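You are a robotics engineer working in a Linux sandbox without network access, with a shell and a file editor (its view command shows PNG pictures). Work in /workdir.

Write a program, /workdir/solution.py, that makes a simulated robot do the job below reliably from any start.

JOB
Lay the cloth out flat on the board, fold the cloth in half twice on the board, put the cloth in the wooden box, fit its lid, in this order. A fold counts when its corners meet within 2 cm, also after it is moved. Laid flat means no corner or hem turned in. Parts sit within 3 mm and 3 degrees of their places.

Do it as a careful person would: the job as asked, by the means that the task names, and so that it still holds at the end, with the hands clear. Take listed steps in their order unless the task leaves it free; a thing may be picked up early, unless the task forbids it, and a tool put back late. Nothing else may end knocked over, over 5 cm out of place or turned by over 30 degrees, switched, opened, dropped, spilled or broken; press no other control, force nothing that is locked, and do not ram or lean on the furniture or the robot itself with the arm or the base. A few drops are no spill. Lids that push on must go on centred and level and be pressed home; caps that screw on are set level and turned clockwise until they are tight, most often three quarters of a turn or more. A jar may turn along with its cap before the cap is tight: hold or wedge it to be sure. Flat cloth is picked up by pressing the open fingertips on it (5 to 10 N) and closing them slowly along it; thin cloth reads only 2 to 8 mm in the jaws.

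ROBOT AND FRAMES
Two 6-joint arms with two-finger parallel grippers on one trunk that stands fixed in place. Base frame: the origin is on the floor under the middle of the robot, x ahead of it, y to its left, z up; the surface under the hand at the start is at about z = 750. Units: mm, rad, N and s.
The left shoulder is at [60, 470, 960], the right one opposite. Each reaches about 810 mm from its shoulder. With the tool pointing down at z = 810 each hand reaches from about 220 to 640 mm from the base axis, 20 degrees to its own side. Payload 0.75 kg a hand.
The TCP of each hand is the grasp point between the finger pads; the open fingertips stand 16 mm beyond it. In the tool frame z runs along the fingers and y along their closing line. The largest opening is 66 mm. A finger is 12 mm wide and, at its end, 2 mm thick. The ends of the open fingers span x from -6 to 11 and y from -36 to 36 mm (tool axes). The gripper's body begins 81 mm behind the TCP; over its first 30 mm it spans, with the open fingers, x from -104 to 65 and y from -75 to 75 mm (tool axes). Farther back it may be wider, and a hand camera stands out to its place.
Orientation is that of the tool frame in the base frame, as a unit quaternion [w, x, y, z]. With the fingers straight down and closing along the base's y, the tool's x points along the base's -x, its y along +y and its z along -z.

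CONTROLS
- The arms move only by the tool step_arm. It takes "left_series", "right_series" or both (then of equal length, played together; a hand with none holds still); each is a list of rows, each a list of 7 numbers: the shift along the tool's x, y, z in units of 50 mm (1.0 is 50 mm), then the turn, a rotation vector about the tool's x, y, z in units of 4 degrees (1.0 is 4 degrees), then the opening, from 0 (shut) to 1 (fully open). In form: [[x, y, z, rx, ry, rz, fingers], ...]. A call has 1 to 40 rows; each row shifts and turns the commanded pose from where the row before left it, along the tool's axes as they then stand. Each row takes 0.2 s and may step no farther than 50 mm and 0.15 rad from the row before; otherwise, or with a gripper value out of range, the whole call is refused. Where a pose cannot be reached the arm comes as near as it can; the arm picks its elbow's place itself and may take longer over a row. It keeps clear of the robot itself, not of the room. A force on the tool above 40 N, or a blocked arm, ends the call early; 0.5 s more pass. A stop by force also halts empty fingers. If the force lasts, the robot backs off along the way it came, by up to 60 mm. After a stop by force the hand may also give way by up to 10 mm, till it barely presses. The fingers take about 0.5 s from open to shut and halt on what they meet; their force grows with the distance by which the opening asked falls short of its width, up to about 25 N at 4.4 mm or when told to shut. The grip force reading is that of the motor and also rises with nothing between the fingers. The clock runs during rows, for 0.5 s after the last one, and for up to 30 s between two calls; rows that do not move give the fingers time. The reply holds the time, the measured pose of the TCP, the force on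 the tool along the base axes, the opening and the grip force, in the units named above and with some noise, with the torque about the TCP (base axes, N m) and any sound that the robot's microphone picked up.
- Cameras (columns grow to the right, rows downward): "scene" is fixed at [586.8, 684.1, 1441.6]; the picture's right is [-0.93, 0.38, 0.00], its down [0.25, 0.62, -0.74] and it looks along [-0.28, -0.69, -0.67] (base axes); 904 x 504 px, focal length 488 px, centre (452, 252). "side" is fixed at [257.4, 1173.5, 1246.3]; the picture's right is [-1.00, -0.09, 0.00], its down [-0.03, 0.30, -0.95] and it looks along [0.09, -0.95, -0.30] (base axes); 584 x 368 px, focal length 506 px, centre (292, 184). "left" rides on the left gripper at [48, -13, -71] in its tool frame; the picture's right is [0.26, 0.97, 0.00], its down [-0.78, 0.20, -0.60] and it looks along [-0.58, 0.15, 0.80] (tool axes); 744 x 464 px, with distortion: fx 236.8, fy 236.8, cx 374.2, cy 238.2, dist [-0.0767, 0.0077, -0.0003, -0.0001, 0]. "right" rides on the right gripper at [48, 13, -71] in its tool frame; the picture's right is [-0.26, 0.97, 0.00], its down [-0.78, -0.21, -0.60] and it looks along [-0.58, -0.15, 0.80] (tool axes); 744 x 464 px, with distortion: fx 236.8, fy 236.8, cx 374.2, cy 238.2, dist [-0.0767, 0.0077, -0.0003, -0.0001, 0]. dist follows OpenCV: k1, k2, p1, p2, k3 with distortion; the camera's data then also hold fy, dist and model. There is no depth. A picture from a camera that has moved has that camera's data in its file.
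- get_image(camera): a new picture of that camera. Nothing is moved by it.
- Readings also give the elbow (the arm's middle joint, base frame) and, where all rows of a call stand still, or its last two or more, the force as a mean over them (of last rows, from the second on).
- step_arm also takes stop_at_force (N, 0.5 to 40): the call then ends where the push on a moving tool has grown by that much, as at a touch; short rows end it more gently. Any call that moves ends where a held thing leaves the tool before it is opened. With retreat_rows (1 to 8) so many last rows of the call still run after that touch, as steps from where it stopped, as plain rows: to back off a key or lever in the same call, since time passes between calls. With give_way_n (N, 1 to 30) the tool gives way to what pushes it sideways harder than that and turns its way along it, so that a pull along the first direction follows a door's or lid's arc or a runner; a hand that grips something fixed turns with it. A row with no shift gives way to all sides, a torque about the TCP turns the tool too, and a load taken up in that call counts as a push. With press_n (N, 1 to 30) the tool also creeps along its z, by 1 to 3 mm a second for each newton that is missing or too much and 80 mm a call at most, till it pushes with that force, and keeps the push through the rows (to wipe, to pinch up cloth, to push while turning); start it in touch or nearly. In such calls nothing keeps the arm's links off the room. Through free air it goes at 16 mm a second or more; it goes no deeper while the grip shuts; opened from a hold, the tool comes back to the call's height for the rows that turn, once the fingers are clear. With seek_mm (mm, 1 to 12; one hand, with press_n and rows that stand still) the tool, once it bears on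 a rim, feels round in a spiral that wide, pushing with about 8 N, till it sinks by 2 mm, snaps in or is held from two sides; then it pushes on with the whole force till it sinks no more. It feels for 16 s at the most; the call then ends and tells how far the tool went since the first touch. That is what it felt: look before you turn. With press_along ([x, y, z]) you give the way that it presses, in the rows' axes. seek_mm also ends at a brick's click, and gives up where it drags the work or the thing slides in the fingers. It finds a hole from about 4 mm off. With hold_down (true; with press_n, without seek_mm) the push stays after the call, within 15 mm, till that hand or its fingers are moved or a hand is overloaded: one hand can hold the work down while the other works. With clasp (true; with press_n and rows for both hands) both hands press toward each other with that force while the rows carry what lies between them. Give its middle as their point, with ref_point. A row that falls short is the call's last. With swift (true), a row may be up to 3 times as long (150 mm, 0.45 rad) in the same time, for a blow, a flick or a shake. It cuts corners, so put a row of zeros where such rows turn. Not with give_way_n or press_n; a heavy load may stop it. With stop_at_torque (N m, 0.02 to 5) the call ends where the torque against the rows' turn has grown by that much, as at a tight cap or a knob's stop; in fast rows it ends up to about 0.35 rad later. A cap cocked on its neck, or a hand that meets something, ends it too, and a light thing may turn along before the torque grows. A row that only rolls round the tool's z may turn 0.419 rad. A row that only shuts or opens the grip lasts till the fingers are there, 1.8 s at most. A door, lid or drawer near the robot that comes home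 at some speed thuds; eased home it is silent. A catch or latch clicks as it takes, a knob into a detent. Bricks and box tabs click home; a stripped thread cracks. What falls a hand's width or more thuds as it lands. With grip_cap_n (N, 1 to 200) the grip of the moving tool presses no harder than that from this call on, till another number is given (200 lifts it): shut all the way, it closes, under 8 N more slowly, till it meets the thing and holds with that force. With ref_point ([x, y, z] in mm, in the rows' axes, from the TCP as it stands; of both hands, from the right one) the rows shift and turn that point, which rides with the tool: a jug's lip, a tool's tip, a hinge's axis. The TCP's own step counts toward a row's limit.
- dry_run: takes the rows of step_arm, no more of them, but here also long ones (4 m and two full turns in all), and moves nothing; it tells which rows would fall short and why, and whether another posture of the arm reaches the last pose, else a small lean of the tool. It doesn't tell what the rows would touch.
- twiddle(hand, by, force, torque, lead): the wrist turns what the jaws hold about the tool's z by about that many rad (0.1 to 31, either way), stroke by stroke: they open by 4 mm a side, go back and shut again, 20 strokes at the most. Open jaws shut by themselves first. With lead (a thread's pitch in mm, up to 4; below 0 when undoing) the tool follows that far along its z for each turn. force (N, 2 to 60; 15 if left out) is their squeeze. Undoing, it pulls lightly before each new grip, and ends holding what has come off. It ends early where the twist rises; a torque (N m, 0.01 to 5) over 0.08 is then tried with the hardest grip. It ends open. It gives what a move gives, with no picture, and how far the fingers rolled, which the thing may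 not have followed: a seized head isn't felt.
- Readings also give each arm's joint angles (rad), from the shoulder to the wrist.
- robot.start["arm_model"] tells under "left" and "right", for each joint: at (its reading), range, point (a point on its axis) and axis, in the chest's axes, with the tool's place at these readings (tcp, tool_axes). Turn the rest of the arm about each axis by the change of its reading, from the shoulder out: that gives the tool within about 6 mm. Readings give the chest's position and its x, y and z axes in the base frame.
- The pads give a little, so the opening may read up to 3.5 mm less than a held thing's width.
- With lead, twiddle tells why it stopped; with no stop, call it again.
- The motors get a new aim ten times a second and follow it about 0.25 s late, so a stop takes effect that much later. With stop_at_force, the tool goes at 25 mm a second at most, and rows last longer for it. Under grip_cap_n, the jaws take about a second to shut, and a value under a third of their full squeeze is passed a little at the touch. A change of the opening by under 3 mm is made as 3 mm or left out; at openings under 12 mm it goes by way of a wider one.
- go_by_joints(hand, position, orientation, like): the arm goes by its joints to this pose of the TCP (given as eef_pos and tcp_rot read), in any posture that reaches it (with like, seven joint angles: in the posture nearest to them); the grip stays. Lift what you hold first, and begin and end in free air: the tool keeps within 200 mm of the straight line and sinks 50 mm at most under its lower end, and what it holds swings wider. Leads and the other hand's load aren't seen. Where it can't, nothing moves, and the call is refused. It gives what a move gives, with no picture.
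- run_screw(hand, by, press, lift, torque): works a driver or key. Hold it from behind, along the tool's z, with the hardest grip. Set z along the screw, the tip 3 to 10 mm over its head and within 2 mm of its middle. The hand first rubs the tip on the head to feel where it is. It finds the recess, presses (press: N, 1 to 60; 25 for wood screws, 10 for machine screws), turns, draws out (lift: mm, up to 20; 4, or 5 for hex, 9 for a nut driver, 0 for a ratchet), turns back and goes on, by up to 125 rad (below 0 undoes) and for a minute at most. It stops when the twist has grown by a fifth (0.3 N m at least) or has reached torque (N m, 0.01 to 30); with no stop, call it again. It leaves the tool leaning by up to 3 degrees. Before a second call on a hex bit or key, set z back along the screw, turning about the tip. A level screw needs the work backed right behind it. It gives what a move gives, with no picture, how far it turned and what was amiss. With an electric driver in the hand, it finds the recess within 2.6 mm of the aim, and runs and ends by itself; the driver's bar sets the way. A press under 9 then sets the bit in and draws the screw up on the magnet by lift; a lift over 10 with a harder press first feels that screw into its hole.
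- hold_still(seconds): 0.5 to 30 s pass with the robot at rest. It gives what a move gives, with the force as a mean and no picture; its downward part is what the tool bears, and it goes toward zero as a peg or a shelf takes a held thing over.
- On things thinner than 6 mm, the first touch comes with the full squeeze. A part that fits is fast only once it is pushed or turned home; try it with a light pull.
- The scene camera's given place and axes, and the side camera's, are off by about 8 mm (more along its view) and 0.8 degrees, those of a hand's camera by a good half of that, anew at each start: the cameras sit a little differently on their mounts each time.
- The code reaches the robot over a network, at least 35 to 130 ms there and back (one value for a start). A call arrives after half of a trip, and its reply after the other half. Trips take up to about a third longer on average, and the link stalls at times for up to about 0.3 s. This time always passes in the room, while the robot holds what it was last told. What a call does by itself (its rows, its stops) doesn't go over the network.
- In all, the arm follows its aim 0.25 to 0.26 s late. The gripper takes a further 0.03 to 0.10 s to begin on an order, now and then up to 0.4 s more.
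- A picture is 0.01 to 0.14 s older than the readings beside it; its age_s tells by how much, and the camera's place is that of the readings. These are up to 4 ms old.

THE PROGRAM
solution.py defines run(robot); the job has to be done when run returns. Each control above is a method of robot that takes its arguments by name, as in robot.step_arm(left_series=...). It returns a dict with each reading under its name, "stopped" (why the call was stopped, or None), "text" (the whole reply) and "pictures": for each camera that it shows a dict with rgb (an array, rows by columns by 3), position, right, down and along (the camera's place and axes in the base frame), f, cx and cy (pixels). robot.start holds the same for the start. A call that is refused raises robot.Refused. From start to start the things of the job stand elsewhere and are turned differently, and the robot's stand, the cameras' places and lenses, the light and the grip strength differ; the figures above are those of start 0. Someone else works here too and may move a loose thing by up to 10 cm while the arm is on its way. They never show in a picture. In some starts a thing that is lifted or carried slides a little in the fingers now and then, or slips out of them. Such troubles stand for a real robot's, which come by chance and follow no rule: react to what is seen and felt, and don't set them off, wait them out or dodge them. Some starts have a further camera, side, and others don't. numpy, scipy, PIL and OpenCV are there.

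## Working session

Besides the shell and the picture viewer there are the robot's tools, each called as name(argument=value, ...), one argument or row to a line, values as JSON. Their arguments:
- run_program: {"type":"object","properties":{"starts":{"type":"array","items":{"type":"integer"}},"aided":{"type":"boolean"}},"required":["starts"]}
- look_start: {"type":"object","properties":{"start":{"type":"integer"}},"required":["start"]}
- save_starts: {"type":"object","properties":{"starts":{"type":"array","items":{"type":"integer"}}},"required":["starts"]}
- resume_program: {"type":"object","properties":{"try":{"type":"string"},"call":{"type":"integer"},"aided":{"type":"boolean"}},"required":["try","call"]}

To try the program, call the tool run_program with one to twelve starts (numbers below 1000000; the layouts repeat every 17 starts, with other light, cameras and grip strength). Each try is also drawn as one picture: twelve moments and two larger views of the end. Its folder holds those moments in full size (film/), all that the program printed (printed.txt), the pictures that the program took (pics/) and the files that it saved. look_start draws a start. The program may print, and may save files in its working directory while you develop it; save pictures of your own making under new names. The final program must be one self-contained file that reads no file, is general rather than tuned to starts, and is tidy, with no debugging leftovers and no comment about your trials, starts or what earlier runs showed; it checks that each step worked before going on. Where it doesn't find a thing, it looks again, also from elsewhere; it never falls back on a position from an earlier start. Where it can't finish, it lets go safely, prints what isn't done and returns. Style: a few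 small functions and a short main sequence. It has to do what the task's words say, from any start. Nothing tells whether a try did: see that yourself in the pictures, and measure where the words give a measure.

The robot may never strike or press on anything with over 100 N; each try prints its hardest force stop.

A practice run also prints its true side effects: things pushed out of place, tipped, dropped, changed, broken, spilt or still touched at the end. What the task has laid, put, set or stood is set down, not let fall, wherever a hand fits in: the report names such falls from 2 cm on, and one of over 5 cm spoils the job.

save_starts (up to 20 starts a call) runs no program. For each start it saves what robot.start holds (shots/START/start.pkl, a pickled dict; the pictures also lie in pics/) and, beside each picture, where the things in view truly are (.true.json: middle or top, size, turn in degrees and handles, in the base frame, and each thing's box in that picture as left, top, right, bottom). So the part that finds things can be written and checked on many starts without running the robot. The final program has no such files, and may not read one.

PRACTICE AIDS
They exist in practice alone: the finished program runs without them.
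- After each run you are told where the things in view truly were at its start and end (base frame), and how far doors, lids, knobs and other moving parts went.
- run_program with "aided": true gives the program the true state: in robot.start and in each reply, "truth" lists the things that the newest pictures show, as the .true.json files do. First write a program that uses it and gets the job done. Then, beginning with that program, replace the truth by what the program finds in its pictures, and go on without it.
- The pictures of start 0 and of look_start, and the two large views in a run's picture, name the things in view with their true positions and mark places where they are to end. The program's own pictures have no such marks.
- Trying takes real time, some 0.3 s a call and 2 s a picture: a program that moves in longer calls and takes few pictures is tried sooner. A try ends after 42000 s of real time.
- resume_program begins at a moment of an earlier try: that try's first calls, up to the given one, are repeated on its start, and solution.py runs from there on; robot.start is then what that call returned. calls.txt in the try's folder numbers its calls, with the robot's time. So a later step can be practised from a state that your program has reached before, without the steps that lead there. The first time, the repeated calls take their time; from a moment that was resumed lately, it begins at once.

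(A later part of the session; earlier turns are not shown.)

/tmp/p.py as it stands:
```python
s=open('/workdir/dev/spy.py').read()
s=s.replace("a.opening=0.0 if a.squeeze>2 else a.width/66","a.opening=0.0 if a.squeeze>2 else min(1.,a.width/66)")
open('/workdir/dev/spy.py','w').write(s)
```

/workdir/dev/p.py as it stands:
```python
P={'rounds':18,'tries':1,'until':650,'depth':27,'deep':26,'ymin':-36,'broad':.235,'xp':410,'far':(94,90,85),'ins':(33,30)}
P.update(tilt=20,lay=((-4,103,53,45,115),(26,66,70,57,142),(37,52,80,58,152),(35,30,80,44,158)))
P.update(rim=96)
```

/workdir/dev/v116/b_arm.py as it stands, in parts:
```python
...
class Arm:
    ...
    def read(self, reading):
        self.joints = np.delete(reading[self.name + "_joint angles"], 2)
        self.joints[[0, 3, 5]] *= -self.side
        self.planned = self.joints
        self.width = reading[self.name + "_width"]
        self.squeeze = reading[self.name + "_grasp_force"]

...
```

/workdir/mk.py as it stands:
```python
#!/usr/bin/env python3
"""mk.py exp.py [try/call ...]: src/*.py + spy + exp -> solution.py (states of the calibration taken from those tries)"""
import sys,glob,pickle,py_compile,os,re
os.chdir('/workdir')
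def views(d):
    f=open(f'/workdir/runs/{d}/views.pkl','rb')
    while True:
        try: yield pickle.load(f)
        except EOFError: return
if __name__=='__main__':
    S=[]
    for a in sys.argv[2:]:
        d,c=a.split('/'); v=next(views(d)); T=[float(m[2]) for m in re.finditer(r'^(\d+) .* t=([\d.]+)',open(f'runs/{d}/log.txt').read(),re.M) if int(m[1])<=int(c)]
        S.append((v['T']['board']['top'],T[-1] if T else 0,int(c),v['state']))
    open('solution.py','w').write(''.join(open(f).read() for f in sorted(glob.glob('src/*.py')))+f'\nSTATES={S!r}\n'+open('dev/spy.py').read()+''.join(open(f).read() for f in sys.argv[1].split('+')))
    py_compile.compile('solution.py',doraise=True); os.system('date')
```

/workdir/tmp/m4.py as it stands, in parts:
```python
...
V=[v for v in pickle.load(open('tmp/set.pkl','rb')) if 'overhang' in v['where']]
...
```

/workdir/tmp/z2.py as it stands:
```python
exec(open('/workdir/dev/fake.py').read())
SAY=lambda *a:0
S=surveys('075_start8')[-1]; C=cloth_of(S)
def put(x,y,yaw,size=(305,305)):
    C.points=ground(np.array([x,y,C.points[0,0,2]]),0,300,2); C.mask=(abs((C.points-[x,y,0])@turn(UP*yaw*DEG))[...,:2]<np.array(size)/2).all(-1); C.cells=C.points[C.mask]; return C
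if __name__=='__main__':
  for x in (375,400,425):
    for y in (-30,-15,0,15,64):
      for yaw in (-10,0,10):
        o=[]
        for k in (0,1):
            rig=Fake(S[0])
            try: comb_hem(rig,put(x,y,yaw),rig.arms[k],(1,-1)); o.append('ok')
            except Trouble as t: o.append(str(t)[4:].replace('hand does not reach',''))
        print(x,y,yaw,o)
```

```bash
cd /workdir && cat py; ./py 116 | cut -c1-1100; cat tmp/z4.py; cat dev/fake.py
```

```text
#!/bin/bash
cd /workdir; ./pz "$@" | sed -E 's/!the_fingers_did_not_catch_the_cloth/!nc/g; s/ !going_on_from_the_pose_as_read:_it_found//g; s/\| Traceback most recent call last: //; s/!<run_path>.Trouble:_the_cloth_could_not_//; s/!a_hand_lost_its_hold/!lost/g; s/\| (held [-0-9]+ [-0-9]+) \[[^]]*\]/\1/g; s/\| lower/lo/g'  | cut -c1-1100
34: 20 SH 18 SH 29 ST 44 ST 43 ST 47 ST 59 ST 70 ST 74 ST 91 SL 97 cl 82 PU 95 PU 95 SL 96 PU 98 SL 96 G1.9 L-10 L-6 G1.9 held 14 -3 lo [-7 2] 
   #326 chk [2 -1 -1 -8] 0.49 OFF [3 4] TU 50 
   #348 chk [-1 3 -1 -5] 0.49 OFF [3 5] L5 G2.7 held 16 -22 [9 -6 -24 lo [-4 3] 
   #408 chk [5 -1 4 -3] 0.25 OFF [5 5 5 7 7 7] L-5 G4.6 G4.3 | in box 0.24 98 [160 159 157 146] OFF [3 4 8 11 12 15] | in box 0.25 92 [162 159 156 157] OFF [4 4 8 12 12 17] !the_lid_has_moved | lid at [-0.9 0.7 -1.2] 39.3 | lid at [0.5 2.9 -1.2] 39.2 t=1025
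35: 23 SH 30 HE 30 ST 41 ST 54 HE 85 TU 85 PU !a_hand_does_not_reach_the_place_that_it_ 84 PU 87 TU 83 PU !a_hand_does_not_reach_the_place_that_it_ 83 SL 83 cl !the_left_hand_does_not_reach_[569._-59._ 80 PU !stopped_in_row_13_(right_hand):_the_arm_ 80 TU !stopped_in_row_31_(left_hand):_the_arm_w 67 PU !a_hand_does_not_reach_the_place_that_it_ 68 PU !a_hand_does_not_reach_the_place_that_it_ 68 PU 70 PU !a_hand_does_not_reach_the_place_that_it_ 70 SL 80 SL 87 cr 65 PU 79 SL 81 TU 77 PU !a_hand_does_not_reach_the_place_that_it_ 77 PU 84 PU !a_hand_does_not_reach_the_place_that_it_ 84 SL 85 SL 86 cr 78 PU 96 PU 97 SL 96 SL 95 PU 98 SL 95 PU 97 PU 98 G2 L-42 L5 L8 L2 G0.4 L2 G0.8 L8 L1 G0 !the_left_hand_missed_its_corner  t=953
36: 17 SH 19 ST 44 !lost 20 SH 22 SH 29 ST 36 ST 63 ST 69 ST 80 SL 89 TU 89 PU 92 PU 96 PU 96 SL 98 cl 83 PU 96 SL 97 PU 98 SL 99 G2 L12 L4 L5 L3 L3 G2 held 21 -2 lo [-4 -0] 
   #384 chk [1 -3 2 -2] 0.5 OFF [8 12] TU 48 
   #406 chk [2 1 0 -5] 0.5 OFF [5 12] L8 L-4 G2.7 held 32 -25 [23 -3 -19 lo [-8 2] 
   #469 chk [10 2 5 1] 0.26 OFF [6 8 10 13 14 18] L26 L-29 L12 G6.2 L-2 G5.5 L-13 L6 G12.1 !the_left_hand_missed_its_corner  t=1107
37: 23 SH 24 SH 37 !lost 22 SH 35 ST 35 ST 41 ST 74 HE 83 TU 89 PU !a_hand_does_not_reach_the_place_that_it_ 89 SL 95 cr 88 PU 96 cl 85 PU 97 cr 84 PU 96 PU 97 PU 98 SL 101 TU 88 PU !a_hand_does_not_reach_the_place_that_it_ 88 PU 90 !SystemError t=666
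39: 22 SH 25 ST 29 ST 62 HE 86 SL 86 cr 77 PU 94 PU 95 PU 96 SL 96 PU 99 SL 97 PU 98 G1.9 L6 L-1 G1.9 held 20 -8 lo [-1 -0] 
   #249 chk [2 -1 -2 -9] 0.49 OFF [3 7] TU 48 
   #271 chk [-7 -1 0 -1] 0.49 OFF [3 8] L-12 L5 G2.9 held 29 -31 [16 0 -42 lo [4 -0] 
   #337 chk [-1 0 2 -1] 0.25 OFF [9 10 11 11 12 15] L-10 L-1 G4.5 G3.8 | in box 0.26 102 [166 160 157 164] OFF [2 7 15 15 16 17] | in box 0.26 94 [167 161 157 165] OFF [3 7 15 15 17 17] | lid at [-0.3 1.1 0.9] 37.6 | lid at [1.3 2.1 1.7] 38.4 t=858
40: 20 SH 21 SH 32 ST 50 HE 95 cl 86 PU 97 SL 96 PU 98 SL 97 G0 G1.8 L9 L3 L5 L3 L5 G0 L1 G0.4 L9 L3 G1.8 held 23 -2 lo [-6 -4] 
   #280 chk [2 -7 2 3] 0.5 OFF [5 23] TU 49 
   #302 chk [7 1 -3 -8] 0.49 OFF [6 24] L5 G2.8 held 29 -25 [18 0 -18 lo [10 1] 
   #363 chk [9 -4 -1 1] 0.25 OFF [9 17 18 20 26 26] L1 G3.6 L-27 L3 G3.6 L-21 L32 L-18 L-12 L3 G3.6 !the_left_hand_missed_its_corner  t=846
42: 21 SH 19 SH 33 ST 56 HE 95 cl 87 PU 95 SL 95 cl 90 PU 97 TU 82 PU 94 PU 94 PU 95 SL 93 cr 89 PU 97 SL 97 PU 98 SL 97 G2 L2 G1.7 held 24 -14 lo [0 4] 
   #326 chk [1 -4 3 -4] 0.49 OFF [4 15] TU 48 
   #348 chk [-2 -2 -3 -9] 0.49 OFF [3 15] L11 L-1 G2.7 held 30 -27 [17 -5 -26 lo [-6 5] !the_right_hand_does_not_reach_[536.__94.  t=785
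43: 27 SH 38 ST 30 ST 53 ST 78 HE 93 SL 94 cr 84 PU 96 cl 87 PU 99 cr 82 PU 93 cl !the_left_hand_does_not_reach_[210.__47._ 67 PU 81 SL 86 cr 82 PU 90 cl 80 PU 94 PU 94 PU 95 !SystemError t=702
44: 20 SH 25 SH 33 ST 68 HE 76 ST 74 SL 83 TU 82 PU 83 PU 82 PU 83 SL 83 cr 76 PU 88 cl 75 PU 87 PU 89 PU 90 PU 90 cr !stopped_in_row_8_(right_hand):_the_force 77 PU 91 PU 92 PU 92 TU 92 PU 92 PU 92 SL 92 cr 81 PU 90 PU 89 !SystemError t=790
45: 23 SH 33 ST 52 ST 43 ST 47 !lost 28 SH 33 ST 65 HE 82 SL 86 cl 84 PU 90 PU 93 PU 94 PU 95 SL 95 PU 97 SL 95 PU 97 G1.7 L4 L2 G2 held 27 -15 lo [-7 -2] 
   #361 chk [-1 -5 -3 -4] 0.49 OFF [4 6] TU 49 
   #383 chk [-2 4 -2 -2] 0.49 OFF [2 5] L6 G2.4 held 26 -29 [18 0 -32 lo [-3 3] 
   #443 chk [1 3 1 -0] 0.25 OFF [4 7 9 11 15 18] L2 G4.8 G4.1 | in box 0.25 88 [164 156 158 152] OFF [4 11 13 16 17 21] | lid at [-0.9 1.7 5.5] 46.2 | lid at [5.9 -6.7 5.7] 46.4 !the_lid_did_not_go_home | lid at [-1.1 0.2 0.8] 39.7 | lid at [-1.1 2.2 1] 39.9 t=1110
46: 18 SH 36 ST 82 cr 80 PU 91 SL 91 cl 81 PU 91 PU 93 PU 94 SL 96 cl 85 PU 95 PU 95 PU 97 SL 101 TU 97 PU 98 PU 99 SL 98 cr 81 PU 98 PU 99 SL 100 SL 99 G1.7 L16 L6 L4 L4 L4 G2 held 32 -2 lo [-4 0] 
   #408 chk [1 0 6 -1] 0.5 OFF [11 20] TU 50 
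   #430 chk [-5 9 -1 2] 0.5 OFF [9 17] L8 L2 G2.7 held 33 -26 [18 0 -29 lo [3 12] 
   #493 chk [-2 -6 -1 4] 0.24 OFF [4 9 12 15 16 24] L4 G4.4 G4.1 | in box 0.27 95 [164 173 161 161] OFF [12 17 18 21 29 39] | lid at [-0.7 1 -0.4] 41.5 | lid at [0.1 -1.1 -0.2] 41.7 t=1149
47: 22 SH 33 SH 27 SH 36 ST 46 ST 82 SL 87 TU 86 PU 93 PU 96 PU 97 SL 96 cl 86 PU 99 SL 99 SL 98 G1.8 L14 L3 L2 G1.9 held 17 -2 lo [1 2] 
   #274 chk [3 -2 1 -3] 0.5 OFF [3 14] TU 50 
   #296 chk [-3 2 -2 -5] 0.49 OFF [4 11] L10 L-4 G2.6 held 31 -26 [19 0 -30 lo [1 2] 
   #360 chk [4 1 2 0] 0.25 OFF [1 6 6 8 10 11] L2 G4.3 G3.9 | in box 0.25 90 [161 156 156 157] OFF [3 4 8 9 10 12] | lid at [0.1 -0.7 -0.2] 40.2 | lid at [-1.3 -0 -0.7] 39.7 t=886
import sys,json; __name__='x'
exec(open('/workdir/tmp/z2.py').read()); exec(open('/workdir/dev/p.py').read())
class V0: place=np.array([300.,0,1000])
Bot.in_hand=Bot.offsets=lambda *a:0
class Fake2(Fake):
    def look(s,a): return V0
    def scene(s): return V0
    def press(s,holds,force,openings,slides=None,**k):
        Fake.press(s,holds,force,openings)
        for a in holds:
            if slides:
                a.goal=Step(a.goal.tip+slides[a]*sum(o>0 for o in openings),a.goal.rot)
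                if not a.reaches(*a.goal[:2]): print('UNREACHED press',a.name,a.goal.tip,end=' ')
grip_knob=lambda r:0; Cloth=lambda *a:C; held_corner=lambda *a:(25,-25); fit_slab=lambda v,r,*a:r
_lc=lower_corner; lower_corner=lambda r,a,w:_lc(r,a,w)-w*45
Edge.overhang=lambda e:(e.rig.move({e.arm:[e.jaws(90,-50,90),e.jaws(90,-40,45)]}),5)[1]; shut_on_cloth=lambda *a:1
for n in range(17):
    if n==4: n=21
    f=glob.glob(f'/workdir/shots/{n}/pics/*scene.true.json')[0]; T=json.load(open(f)); T={t['name']:t for t in (T if isinstance(T,list) else T['things'])}
    g=lambda t:t['yaw']*DEG
    rig=Fake2(S[0]); z=rig.board.centre[2]; B=rig.board=Square(np.array([*T['board']['top'][:2],z]),wrap(g(T['board']),QUARTER)); print(n,B.centre[:2],round(B.yaw/DEG),end=' ')
    w=work_place(rig); yaw=B.yaw/DEG
    box=Square(place_on(B,-91,-350,39),B.yaw); lid=Square(np.array([*T['wooden lid']['centre'][:2],z+8]),wrap(g(T['wooden lid']),QUARTER))
    def attempt(rig,action,cloth,*a):
        action(rig,cloth,*a)
        if action is slide_cloth: return put(*a[0][:2],yaw,cloth.frame()[2])
        if action is turn_cloth: return put(*a[0][:2],yaw,cloth.frame()[2][::-1])
        return cloth
    def flat(): return put(*w[:2],yaw,(315,315))
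    def two():
        goal=place_on(B,0,max(72,P['ymin']-B.centre[1]))
        p=turn_strip(rig,put(445,goal[1]-20,yaw,(157,320))); second_fold(rig,put(p[0],p[1],yaw,(315,160)))
    def three():
        p=place_on(B,np.clip(418-place_on(B,0,170)[0],-25,45)+25,150)
        pick_up(rig,put(*p[:2],yaw,(160,160))); stow(rig,box)
    def comb():
        c=tidy(rig,put(*w[:2],yaw,(298,298)),1); bring(rig,put(*open_place(rig)[:2],yaw,(315,315)),work_place(rig,25,25),16)
    def rot(): turn_cloth(rig,flat(),w)
    def s0(): stretch_hem(rig,flat(),0)
    def s1(): stretch_hem(rig,flat(),1)
    def s2(): stretch_hem(rig,flat(),2)
    def s3(): stretch_hem(rig,flat(),3)
    def one(): first_fold(rig,flat())
    def cu():
        goal=place_on(B,0,max(72,P['ymin']-B.centre[1])); c=put(495,goal[1]-15,yaw,(157,315)).outer_corners(); close_ups(rig,dict(zip(rig.arms,c[::3])))
    def centre():
        for d in (-20,20): press_on(rig,{rig.right:place_on(box,d,20+d,-37)})
    for f in (cu,centre,comb,rot,s0,s1,s2,s3,one,two,three,lambda:put_lid_on(rig,box,lid)):
        try: f()
        except Trouble as t:
            if 'knob' not in str(t) and 'home' not in str(t): print('\n   ',f.__name__,t,[x.name+':'+x.line[:30] for x in traceback.extract_tb(t.__traceback__)[2:-1] if x.name[0]!='<'][-3:],end=' ')
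    print()
"""kinematic stand-in for the rig"""
exec(open('/workdir/dev/off.py').read())
import traceback
SAY=print
class Bot:
    Refused=KeyError; t=1
    def both(s,*a): pass
    def inspect(s,*a): pass
    def say(s,*a): print(*a)
    def nearest(s,p): return np.zeros(3)
    def corners(s): return np.zeros((4,3))
class Fake(Rig):
    def __init__(s,v):
        s.robot=Bot(); s.arms=s.left,s.right=[arm_of(v,n) for n in('left','right')]; s.board=board_of(v)
        for a in s.arms: a.goal=Step(*a.pose()); a.opening=1.; a.squeeze=20; a.width=66; a.planned=a.aim=a.joints
    def move(s,paths,speed=220,tries=3,**k):
        for a,steps in paths.items():
            for st in steps:
                if st.opening is not None: a.opening=st.opening; a.squeeze=1
                if st.tip is not None:
                    if not a.reaches(*st[:2]): print('  UNREACHED',a.name,st.tip,traceback.extract_stack()[-2].name)
                    a.goal=st; a.joints=a.solve(*st[:2])
    def press(s,holds,force,openings,slide=0,**k):
        for a in holds: a.opening=openings[-1]; a.width=3.; a.squeeze=20
    def feel_board(s,arms): pass
```

```bash
cd /workdir && grep -n -B7 -A5 'blocked' runs/116_start35/log.txt | cut -c1-200 | grep -v 'TEXT' | head -50; grep -n -B5 -A3 'the force' runs/116_start44/log.txt | cut -c1-200 | head -14; grep -n -A3 'has moved\|fit ' runs/116_start34/printed.txt | cut -c1-110 | head -12
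```

```text
566-177  spread/tidy/attempt/find_cloth/survey t=353.7 
567-     l [ 344.7   61.7 1112.2] e=[-1.3  1.3 -0. ] F=[1.6, -1.7, -3.4] w=65.9 g=0.1 lean=16 tilt=2.9 face=-85
568-     r [ 396.2 -316.3 1112.8] e=[ 1.  -3.1  0.6] F=[2.4, 0.2, -2.5] w=65.5 g=0.1 lean=16 tilt=-3.1 face=100
569-178 pic left spread/tidy/attempt/find_cloth/survey/look
570-179 pic right spread/tidy/attempt/find_cloth/survey/look
571-## flat? 0.8 [250. 253. 314. 313.] [10.  7.  5.  5.]
572-## DO pull 1 68
573:180  spread/tidy/attempt/stretch_hem/press_on t=356.9 stopped in row 13 (right hand): the arm was blocked (hand on the other arm); the commanded pose is now the measured one
574-     l [492.   -3.1 877.7] e=[  1.2  29.5 125.5] F=[11.5, -10.0, -1.2] w=5.9 g=0.1 lean=29 tilt=1.3 face=-91
575-     r [445.1 -81.3 878.5] e=[ 110.7 -112.1  126.2] F=[3.2, -0.2, -4.1] w=6.6 g=0.1 lean=27 tilt=1.0 face=80
576-     NEAR 18
577-## TROUBLE [5.9, 6.6]
578-181  spread/tidy/attempt/__exit__/recovering/let_go/grip t=358.1 
--
600-     cloth [[311, 69, 749], [522, -10, 746], [546, -267, 744], [238, -232, 751]] open=0.78 top=770.0
601-188 go_by_joints spread/tidy/attempt/turn_cloth/carry/anchor t=370.9 
602-     l [512.1 -23.4 754.2] e=[-0.9 -1.4  0.2] F=[10.2, -11.0, -1.7] w=65.9 g=0.1 lean=17 tilt=17.2 face=-101
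603-     cloth [[311, 69, 749], [522, -10, 746], [546, -267, 744], [238, -232, 750]] open=0.78 top=770.0
604-189 go_by_joints spread/tidy/attempt/turn_cloth/carry/anchor t=371.7 
605-     r [ 318.7 -199.5  745.8] e=[0.3 0.  0.1] F=[-0.4, 0.2, -0.7] w=65.9 g=0.4 lean=20 tilt=1.1 face=-10
606-     cloth [[311, 69, 749], [522, -10, 746], [546, -267, 744], [239, -232, 751]] open=0.78 top=770.0
607:190  spread/tidy/attempt/turn_cloth/carry t=378.4 stopped in row 31 (left hand): the arm was blocked; the commanded pose is now the measured one
608-     l [394.2  -2.7 740.8] e=[93.2 39.7 -1.5] F=[1.9, -8.8, 5.1] w=65.9 g=0.0 lean=8 tilt=-0.1 face=-9
609-     r [ 522.1 -218.5  745. ] e=[-11.2 -15.2   2.7] F=[7.5, 3.0, 1.7] w=65.5 g=0.0 lean=21 tilt=-0.7 face=77
610-     cloth [[265, -153, 748], [497, 21, 744], [663, -157, 737], [534, -303, 751]] open=0.68 top=774.0
611-## TROUBLE [65.9, 65.5]
612-191 go_by_joints spread/tidy/attempt/__exit__/recovering/let_go/grip/anchor t=379.1 
925-     cloth [[201, 127, 745], [327, -131, 757], [512, -124, 749], [507, 190, 745]] open=0.75 top=823.0
926-285  spread/tidy/attempt/comb_hem/run_along t=581.2 
927-     r [ 378.3 -155.4  774. ] e=[-15.5   2.2 -12. ] F=[-2.7, -1.6, 2.4] w=52.8 g=0.1 lean=29 tilt=37.8 face=66
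928-     NEAR 44
929-     cloth [[201, 127, 745], [327, -131, 757], [512, -124, 749], [507, 190, 745]] open=0.75 top=824.0
930:286  spread/tidy/attempt/comb_hem/run_along t=583.7 stopped in row 8 (right hand): the force on the tool passed its limit at 40 N (the readings are from after the stop); the commanded pose is now 
931-     r [ 394.5 -109.6  760.7] e=[ 15.9 -26.5  -8.3] F=[1.1, 4.2, 0.0] w=52.4 g=0.2 lean=30 tilt=38.0 face=62
932-     NEAR 27
933-     cloth [[201, 127, 745], [327, -131, 757], [513, -124, 749], [507, 190, 745]] open=0.75 top=825.0
106:#395 t=806.6 real=2585 fit [-0.1 -0.2 -1.2 -0.4] 251 [ 300.2 -419.1  782.1] -1.8 [[523, 154, 751], [525, 1
107:#401 t=817.1 real=2594 fit [ 0.   0.1 -0.9 -0.4] 226 [ 560.7 -418.2  751.8] 15.9 [[523, 154, 751], [525, 1
108-#408 t=828.9 real=2603 check 157.5 157.5 [ 5. -1.  4. -3.] 0.25 OFF [5, 5, 5, 7, 7, 7] [[523, 154, 751], [
109-#418 t=859.3 real=2694 lack -5 [-3.  6. -3.] [[402, 146, 757], [403, 142, 757], [405, 144, 749], [399, 144
110-#423 t=866.2 real=2732 at edge [-20.6   4.7  -2.4] [[409, 160, 760], [410, 156, 760], [411, 156, 755], [40
--
115:#446 t=910.4 real=2916 fit [-0.1 -0.1  1.4 -0.1] 97 [ 298.1 -422.1  784.8] -2.2 [[229, -461, 1032], [229, 
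116-#450 t=918.5 real=2943 ('laid', [array([0.7, 0.3, 1.5])]) [(4.3, array([ 329., -385.,  775.]))] [[343, -34
117-#458 t=933.9 real=2961 in box 0.24 98.0 [160. 159. 157. 146.] OFF [3, 4, 8, 11, 12, 15] [[370, -341, 754],
118-#469 t=954.6 real=3003 in box 0.25 92.0 [162. 159. 156. 157.] OFF [4, 4, 8, 12, 12, 17] [[368, -339, 755],
119:#476 t=965.8 real=3011 fit [0.  0.  0.3 0. ] 208 [ 301.1 -418.9  782.7] -1.7 [[368, -339, 755], [365, -342
120:#482 t=976.2 real=3019 fit [-0.   0.  -0.1  0. ] 216 [ 560.7 -417.8  751.6] 16.0 [[368, -339, 755], [365, 
```

```bash
cd /workdir && cat tmp/y2.py; python tmp/y2.py 116 37,43 2.2 10 7
```

```text
"""y2.py RUN starts [pitch] [cols] [from]: survey tiles (left+right halves)"""
exec(open('/workdir/dev/off.py').read())
ims=[];L=[]; A=sys.argv+[None]*4
for s in A[2].split(','):
    last=None
    for P in surveys(f'{A[1]}_start{s}'):
        c=corners_of(P[0]); same=last is not None and abs(c-last).max()<1.5; last=c
        if P[1]['n']<int(A[5] or 0): continue
        if same and ims: ims.pop(); L.pop()
        a,b=(top(v,200,float(A[3] or 1.7),mark=False) for v in P); h=a.shape[1]//2; a[:,:h]=b[:,:h]
        ims.append(np.ascontiguousarray(a[::-1,::-1])); L.append(f"{s} #{P[1]['n']} {P[0]['T']['cloth']['lies_open']}")
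tiles(ims,int(A[4] or 8),L,1)
```

View /workdir/tmp/a.png

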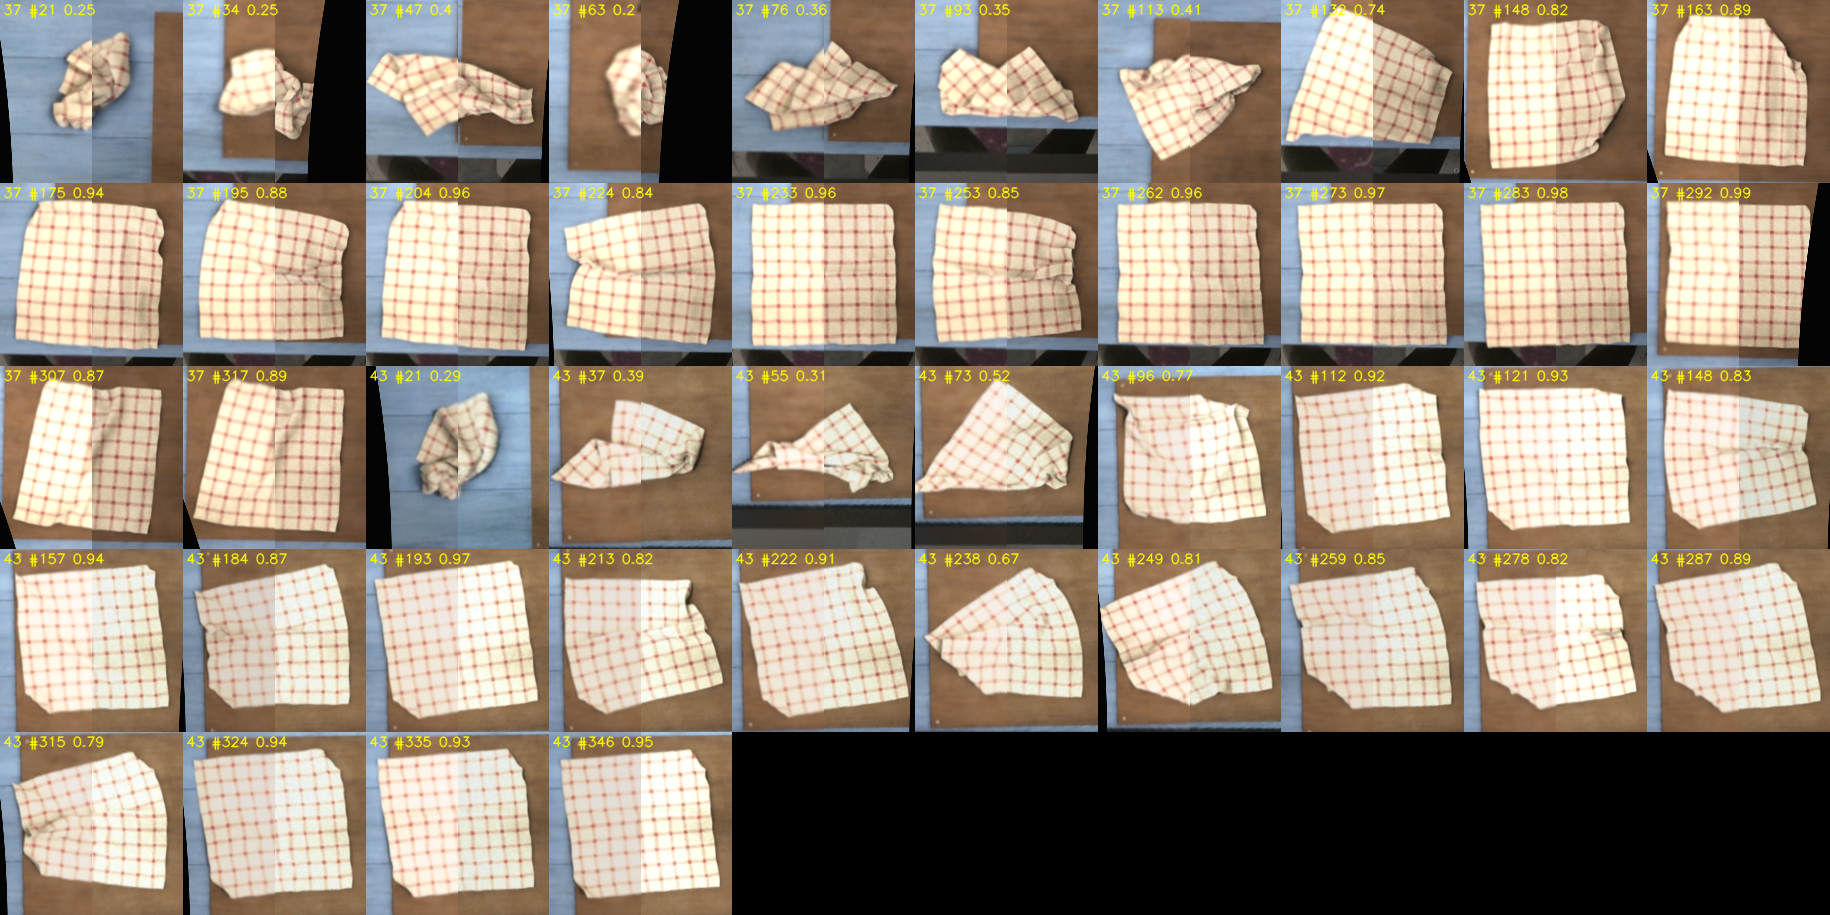

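```bash
cd /workdir && python - <<'E'
import glob,re
for d in sorted(glob.glob('runs/11[36]_start*')):
    t=open(d+'/printed.txt').read()
    if ' tent ' not in t: continue
    t=t[t.index(' tent '):].split(' lower ')[0]; o=[]
    for l in t.split('\n'):
        l=re.sub(r'.*real=\d+ ','',l); l=re.sub(r' \[\[[-\d, ]+\], \[[-\d, ]+\], \[[-\d, ]+\], \[[-\d, ]+\]\] open.*','',l)
        l=re.sub(r'\s+',' ',l).replace('. ',' ').replace('.]',']').replace('[ ','[').replace('[[','[').replace(']]',']').replace(',','')
        if l.startswith('lack') and o and o[-1].startswith('lack'): o.pop()
        if l.startswith(('lack','gripped','held','at edge')): o.append(re.sub(r'gripped ([\d.]+) [\d.]+',r'G\1',l).replace('at edge','E'))
    print(d[5:8],d[14:],*o)
E
grep -n -A2 '^#482' runs/116_start34/printed.txt | cut -c1-100; python -c "
import mk
v=next(mk.views('116_start44')); print(v['state']['board'])"; sed -n '918,927p' runs/116_start44/log.txt | cut -c1-150
```

```text
113 18 G1.8 [32 -10 -28] lack 3 [2 5 -10] E [22.6 0.5 1.7] G1.8 [27 -8 -1] held 27 -6 [4 -1] [27 -8 -1] held 23 -47 [4 13] [16 -2 -36]
113 19 G1.7 [30 2 -44] lack 2 [-4 0 -1] E [23.4 1.5 -0 ] G2.0 [19 -1 -8] held 24 -6 [-1 -7] [19 -1 -8] held 31 -44 [3 1] [24 4 -44]
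113 23 G1.9 [10 0 -60] lack 2 [-1 4 1] E [24.2 4.3 -1 ] G1.9 [24 0 -6] held 26 -1 [2 6] [24 0 -6] held 21 -50 [5 12] [10 1 -59]
113 25 G2.0 [22 5 -45] lack 0 [-4 8 -12] E [24.5 5.5 2.7] G2.0 [28 -8 0] held 38 -4 [-3 6] [28 -8 0] held 35 -47 [4 2] [21 7 -45]
113 27 G2.1 [14 1 -42] lack 0 [0 4 -1] E [21 4.7 0.4] G1.8 [22 -2 -6] held 23 -2 [4 7] [22 -2 -6] held 21 -12 [-6 -8] [11 3 -39]
113 29 G2.1 [15 -3 -31] lack 2 [3 1 -4] E [22.4 4.7 -0.9] G0.6 [26 3 -4] lack 0 [2 -6 -7] E [23.5 5.2 -0.2] G0.0 [28 0 -5] lack -4 [2 -8 -5] E [22.7 4.2 -0 ] G2.1 [27 0 -24] held 32 -20 [5 -0] [27 0 -24] held 23 -24 [-9 4] [15 -2 -30]
113 31 G1.9 [27 -12 -30] lack -4 [-3 5 1] E [24.9 1.4 0.7] G1.9 [22 -2 -8] held 27 -6 [2 4] [22 -2 -8] held 33 -20 [-2 -5] [28 -10 -29]
113 32 G11.6 [35 -30 -21] G1.7 [17 0 -33] lack 1 [1 10 -1] E [26.3 3.5 0.2] G1.7 [25 -2 -2] held 28 -3 [11 5] [25 -2 -2] held 28 -31 [-10 7] [11 1 -31]
116 34 G1.9 [29 0 -30] lack -6 [-4 8 -8] E [21.7 4.6 -2 ] G1.9 [11 -6 -6] held 14 -3 [11 -6 -6] held 32 -28 [24 4 -32]
116 35 G2.0 [19 1 -18] lack 2 [-0 12 -8] E [26 4.5 0 ] G0.4 [22 -9 13] lack 2 [0 12 -11] E [25.7 4.5 -0.6] G0.8 [26 -6 7] lack 1 [-1 12 -9] E [23.3 3.7 0.3] G0.0 [18 -10 10]
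116 36 G2.0 [27 0 -39] lack 3 [-6 2 -1] E [20.8 2.1 2.3] G2.0 [17 0 -3] held 21 -2 [17 0 -3] held 36 -40 [24 0 -38]
116 39 G1.9 [32 -9 -37] lack -1 [5 0 -2] E [16.6 2 2.7] G1.9 [20 -1 -11] held 20 -8 [20 -1 -11] held 31 -29 [29 -9 -36]
116 40 G0.0 [2 -29 -1] G1.8 [22 5 18] lack 5 [2 6 -2] E [22.8 2.7 -0.4] G0.0 [29 14 5] lack 1 [3 8 -2] E [24 3.3 -0.9] G0.4 [29 12 4] lack 3 [4 5 -3] E [23.5 3.1 -0.3] G1.8 [24 -2 -4] held 23 -2 [24 -2 -4] held 0 -12 [13 9 25]
116 42 G2.0 [31 -17 -22] lack 2 [-4 0 -1] E [22.8 5.1 2.7] G1.7 [21 -1 -10] held 24 -14 [21 -1 -10] held 40 -23 [32 -9 -23]
116 45 G1.7 [28 2 -25] lack 2 [-5 1 -15] E [22.6 3.6 1.6] G2.0 [20 -13 -10] held 27 -15 [20 -13 -10] held 34 -29 [28 4 -24]
116 46 G1.7 [18 6 -38] lack 4 [5 -2 1] E [23.5 3.6 -0.4] G2.0 [28 0 -11] held 32 -2 [28 0 -11] held 22 -56 [11 3 -40]
116 47 G1.8 [32 0 -27] lack 2 [-2 2 0] E [22.6 2.7 1.9] G1.9 [18 0 -6] held 17 -2 [18 0 -6] held 30 -33 [27 9 -27]
120:#482 t=976.2 real=3019 fit [-0.   0.  -0.1  0. ] 216 [ 560.7 -417.8  751.6] 16.0 [[368, -339, 75
121-#484 t=978.9 real=3021 fit [ 0.1 -0.3 -0.4 -0. ] 63 [ 563.5 -424.6  750.7] 16.0 [[368, -339, 755
122-#484 t=978.9 real=3021 TROUBLE [26.5, 65.9] [[368, -339, 755], [365, -342, 757], [375, -330, 750
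[[401.7145243196167, -36.31121935664534, 742.5884704750889], 0.12005663361929193]
     NEAR 40
     cloth [[201, 129, 745], [318, -132, 757], [500, -121, 770], [507, 191, 745]] open=0.76 top=789.0
283  spread/tidy/attempt/comb_hem/withdraw t=577.1 
     r [ 557.2 -124.7  812.6] e=[-17.4   7.1 -19.2] F=[8.3, 2.9, -5.5] w=32.7 g=0.0 lean=-1 tilt=51.1 face=-13
     cloth [[201, 129, 745], [318, -132, 757], [509, -124, 748], [507, 190, 745]] open=0.76 top=789.0
284  spread/tidy/attempt/comb_hem/run_along t=578.1 
     l [414.2 -99.8 806.5] e=[4.  3.3 1.9] F=[0.2, -1.1, -5.6] w=2.7 g=20.0 lean=40 tilt=0.1 face=-78
     cloth [[201, 127, 745], [327, -131, 757], [512, -124, 749], [507, 190, 745]] open=0.75 top=823.0
285  spread/tidy/attempt/comb_hem/run_along t=581.2 
     r [ 378.3 -155.4  774. ] e=[-15.5   2.2 -12. ] F=[-2.7, -1.6, 2.4] w=52.8 g=0.1 lean=29 tilt=37.8 face=66
```

```bash
cd /workdir && python - <<'E'
import glob,re,collections
import numpy as np
N=collections.defaultdict(list); F=collections.defaultdict(list)
for d in sorted(glob.glob('runs/11[036]_start*')):
    for blk in re.split(r'\n(?=\d)',open(d+'/log.txt').read()):
        h=blk.split('\n')[0]; w=re.search(r'(\S+) t=',h)
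        if not w: continue
        w='/'.join(w[1].replace('/anchor','').split('/')[-2:])
        m=re.search(r'NEAR (\d+)',blk)
        if m: N[w].append(int(m[1]))
        if 'blocked' in h or 'force' in h: print(d[5:],h[:110].split('/')[-2:],m and m[0])
        for f in re.findall(r'F=(\[.*?\])',blk): F[w].append(np.linalg.norm(eval(f)))
for w in N: print(w,len(N[w]),sorted(N[w])[:14])
print({w:int(max(f)) for w,f in F.items() if max(f)>27})
E
```

```text
110_start6 ['take', 'press t=449.1 stopped in row 8 (left hand): the force on the tool passed its limit at 40 '] None
110_start7 ['359  put_lid_on', 'press t=690.6 stopped in row 5 (right hand): the force on the tool passed its limit at 40 N (t'] None
113_start20 ['comb_hem', 'run_along t=532.5 stopped in row 40 (right hand): the arm was blocked; the c'] NEAR 16
113_start24 ['turn_cloth', 'carry t=629.8 stopped in row 7 (right hand): the force on the tool passed '] None
113_start29 ['426  put_lid_on', 'press t=891.7 stopped in row 5 (right hand): the force on the tool passed its limit at 40 N (t'] None
113_start32 ['453  put_lid_on', 'press t=895.0 stopped in row 5 (right hand): the force on the tool passed its limit at 48 N (t'] None
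113_start32 ['484  put_lid_on', 'press t=962.1 stopped in row 5 (right hand): the force on the tool passed its limit at 50 N (t'] None
113_start32 ['515  put_lid_on', 'press t=1022.0 stopped in row 5 (right hand): the force on the tool passed its limit at 47 N ('] None
116_start35 ['stretch_hem', 'press_on t=356.9 stopped in row 13 (right hand): the arm was blocked (han'] NEAR 18
116_start35 ['turn_cloth', 'carry t=378.4 stopped in row 31 (left hand): the arm was blocked; the comm'] None
116_start44 ['comb_hem', 'run_along t=583.7 stopped in row 8 (right hand): the force on the tool passe'] NEAR 27
lay_flat/release_hem 35 [20, 21, 21, 22, 22, 23, 26, 26, 26, 28, 28, 29, 30, 32]
unpinch/press 52 [11, 11, 12, 13, 13, 14, 14, 15, 15, 15, 16, 17, 19, 19]
find_cloth/survey 49 [25, 26, 26, 27, 29, 29, 30, 30, 34, 34, 35, 36, 36, 37]
stretch_out/pinch 34 [31, 31, 32, 32, 32, 32, 33, 34, 34, 34, 35, 35, 35, 35]
pinch/press 45 [22, 25, 27, 29, 31, 31, 31, 32, 32, 33, 33, 33, 33, 33]
stretch_out/carry 51 [23, 25, 26, 26, 28, 29, 29, 30, 30, 30, 31, 31, 31, 31]
lay_down/carry 18 [2, 9, 9, 10, 12, 12, 13, 13, 13, 17, 20, 25, 28, 32]
stretch_out/grip 12 [1, 10, 10, 12, 13, 14, 20, 28, 32, 38, 40, 45]
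comb_hem/enter 81 [13, 14, 14, 14, 14, 15, 15, 15, 15, 15, 15, 16, 16, 16]
attempt/comb_hem 66 [11, 13, 14, 14, 14, 15, 15, 15, 15, 15, 16, 16, 16, 16]
stretch_hem/press_on 32 [5, 6, 16, 17, 18, 19, 20, 26, 26, 29, 29, 33, 33, 34]
press_on/press 39 [2, 6, 13, 17, 19, 19, 23, 24, 25, 29, 30, 31, 32, 32]
take_from_hem/enter 33 [17, 19, 19, 19, 19, 19, 19, 20, 20, 20, 20, 20, 20, 20]
take_from_hem/shut_on_cloth 25 [14, 15, 18, 19, 19, 19, 19, 19, 20, 20, 20, 20, 20, 20]
first_fold/take_from_hem 49 [7, 10, 11, 11, 12, 12, 12, 13, 15, 15, 15, 15, 15, 17]
drag/press 185 [18, 19, 19, 19, 21, 22, 22, 22, 22, 23, 23, 23, 23, 23]
take_layers/take 119 [18, 19, 19, 20, 20, 20, 20, 21, 22, 22, 22, 22, 22, 22]
take/shut_on_cloth 66 [6, 18, 18, 18, 19, 21, 21, 21, 21, 22, 22, 23, 23, 23]
draw_taut/carry 33 [13, 13, 14, 16, 16, 18, 20, 22, 23, 26, 27, 28, 28, 31]
take/press 18 [21, 31, 32, 35, 37, 38, 39, 39, 40, 41, 42, 42, 42, 44]
second_fold 22 [18, 22, 23, 23, 24, 26, 26, 27, 28, 28, 28, 28, 29, 29]
take/overhang 41 [28, 30, 32, 33, 34, 34, 34, 35, 35, 35, 35, 37, 37, 37]
pick_up/park 13 [18, 21, 24, 24, 26, 29, 30, 32, 32, 33, 36, 38, 42]
pick_up 15 [16, 17, 17, 18, 18, 18, 19, 19, 19, 19, 19, 20, 20, 28]
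pick_up/shut_on_cloth 15 [15, 16, 16, 16, 16, 16, 16, 17, 17, 18, 19, 19, 19, 26]
take_hem/pinch 2 [33, 41]
take_hem/carry 8 [22, 23, 33, 33, 38, 38, 44, 45]
comb_hem/run_along 393 [10, 11, 11, 11, 11, 11, 11, 11, 11, 12, 12, 12, 12, 12]
slide_cloth/press_on 1 [44]
take_from_hem/run_along 83 [13, 14, 14, 14, 14, 14, 14, 14, 15, 15, 15, 15, 15, 15]
let_go/grip 9 [22, 26, 28, 28, 30, 33, 35, 35, 36]
turn_cloth/carry 5 [39, 40, 42, 43, 44]
check_fold/close_ups 8 [26, 31, 32, 33, 33, 34, 39, 40]
let_go/park 2 [17, 37]
{'pinch/press': 28, 'drag/press': 32, 'take/press': 34, 'put_lid_on/press': 32}
```

```bash
cd /workdir && python - <<'E'
import glob,mk,numpy as np
for d in sorted(glob.glob('runs/1[01][0-9]_start*')):
    try: V=list(mk.views(d[5:]))
    except Exception: continue
    for name,key in (('board','top'),('wooden box','centre'),('wooden lid','centre')):
        S=[(v['n'],v['where'][-30:],np.array(v['T'][name].get(key) or v['T'][name].get('top'))) for v in V if name in v['T']]
        for a,b in zip(S,S[1:]):
            if np.linalg.norm((a[2]-b[2])[:2])>6 and abs(a[2][2]-b[2][2])<10: print(d[5:],name,a[:2],b[:2],(b[2]-a[2]).round())
print(V[0]['T'].keys())
E
```

```text
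102_start9 wooden box (425, 'stow/both/scene') (428, 'look_down/look') [ 2. -6.  0.]
110_start14 wooden box (191, 'first_fold/let_slip/both/scene') (196, 'ck_fold/find_cloth/survey/look') [ -8. -17.   0.]
110_start6 wooden box (245, 'first_fold/let_slip/both/scene') (250, 'ck_fold/find_cloth/survey/look') [-3. -8.  0.]
113_start27 wooden lid (424, 'ind_box_and_lid/look_down/look') (426, 'put_lid_on/take_lid/look') [ 12. -56.   0.]
113_start27 wooden lid (426, 'put_lid_on/take_lid/look') (429, 'find_box_and_lid/scene') [  5. -24.   0.]
113_start29 wooden box (390, 'put_lid_on/look') (402, 'find_box_and_lid/scene') [-2.  6.  0.]
113_start29 wooden box (421, 'put_lid_on/look') (433, 'find_box_and_lid/scene') [9. 2. 0.]
115_start2 wooden box (33, 'ind_box_and_lid/look_down/look') (38, 'ind_box_and_lid/look_down/look') [20.  1.  0.]
115_start2 wooden box (68, 'put_lid_on/look') (81, 'ind_box_and_lid/look_down/look') [-2.  8.  0.]
116_start34 wooden lid (482, 'ind_box_and_lid/look_down/look') (484, 'put_lid_on/take_lid/look') [  4. -13.   0.]
116_start34 wooden lid (484, 'put_lid_on/take_lid/look') (488, 'ind_box_and_lid/look_down/look') [ 13. -37.   0.]
dict_keys(['cloth', 'board', 'cloth box', 'wooden lid', 'wooden box'])
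```

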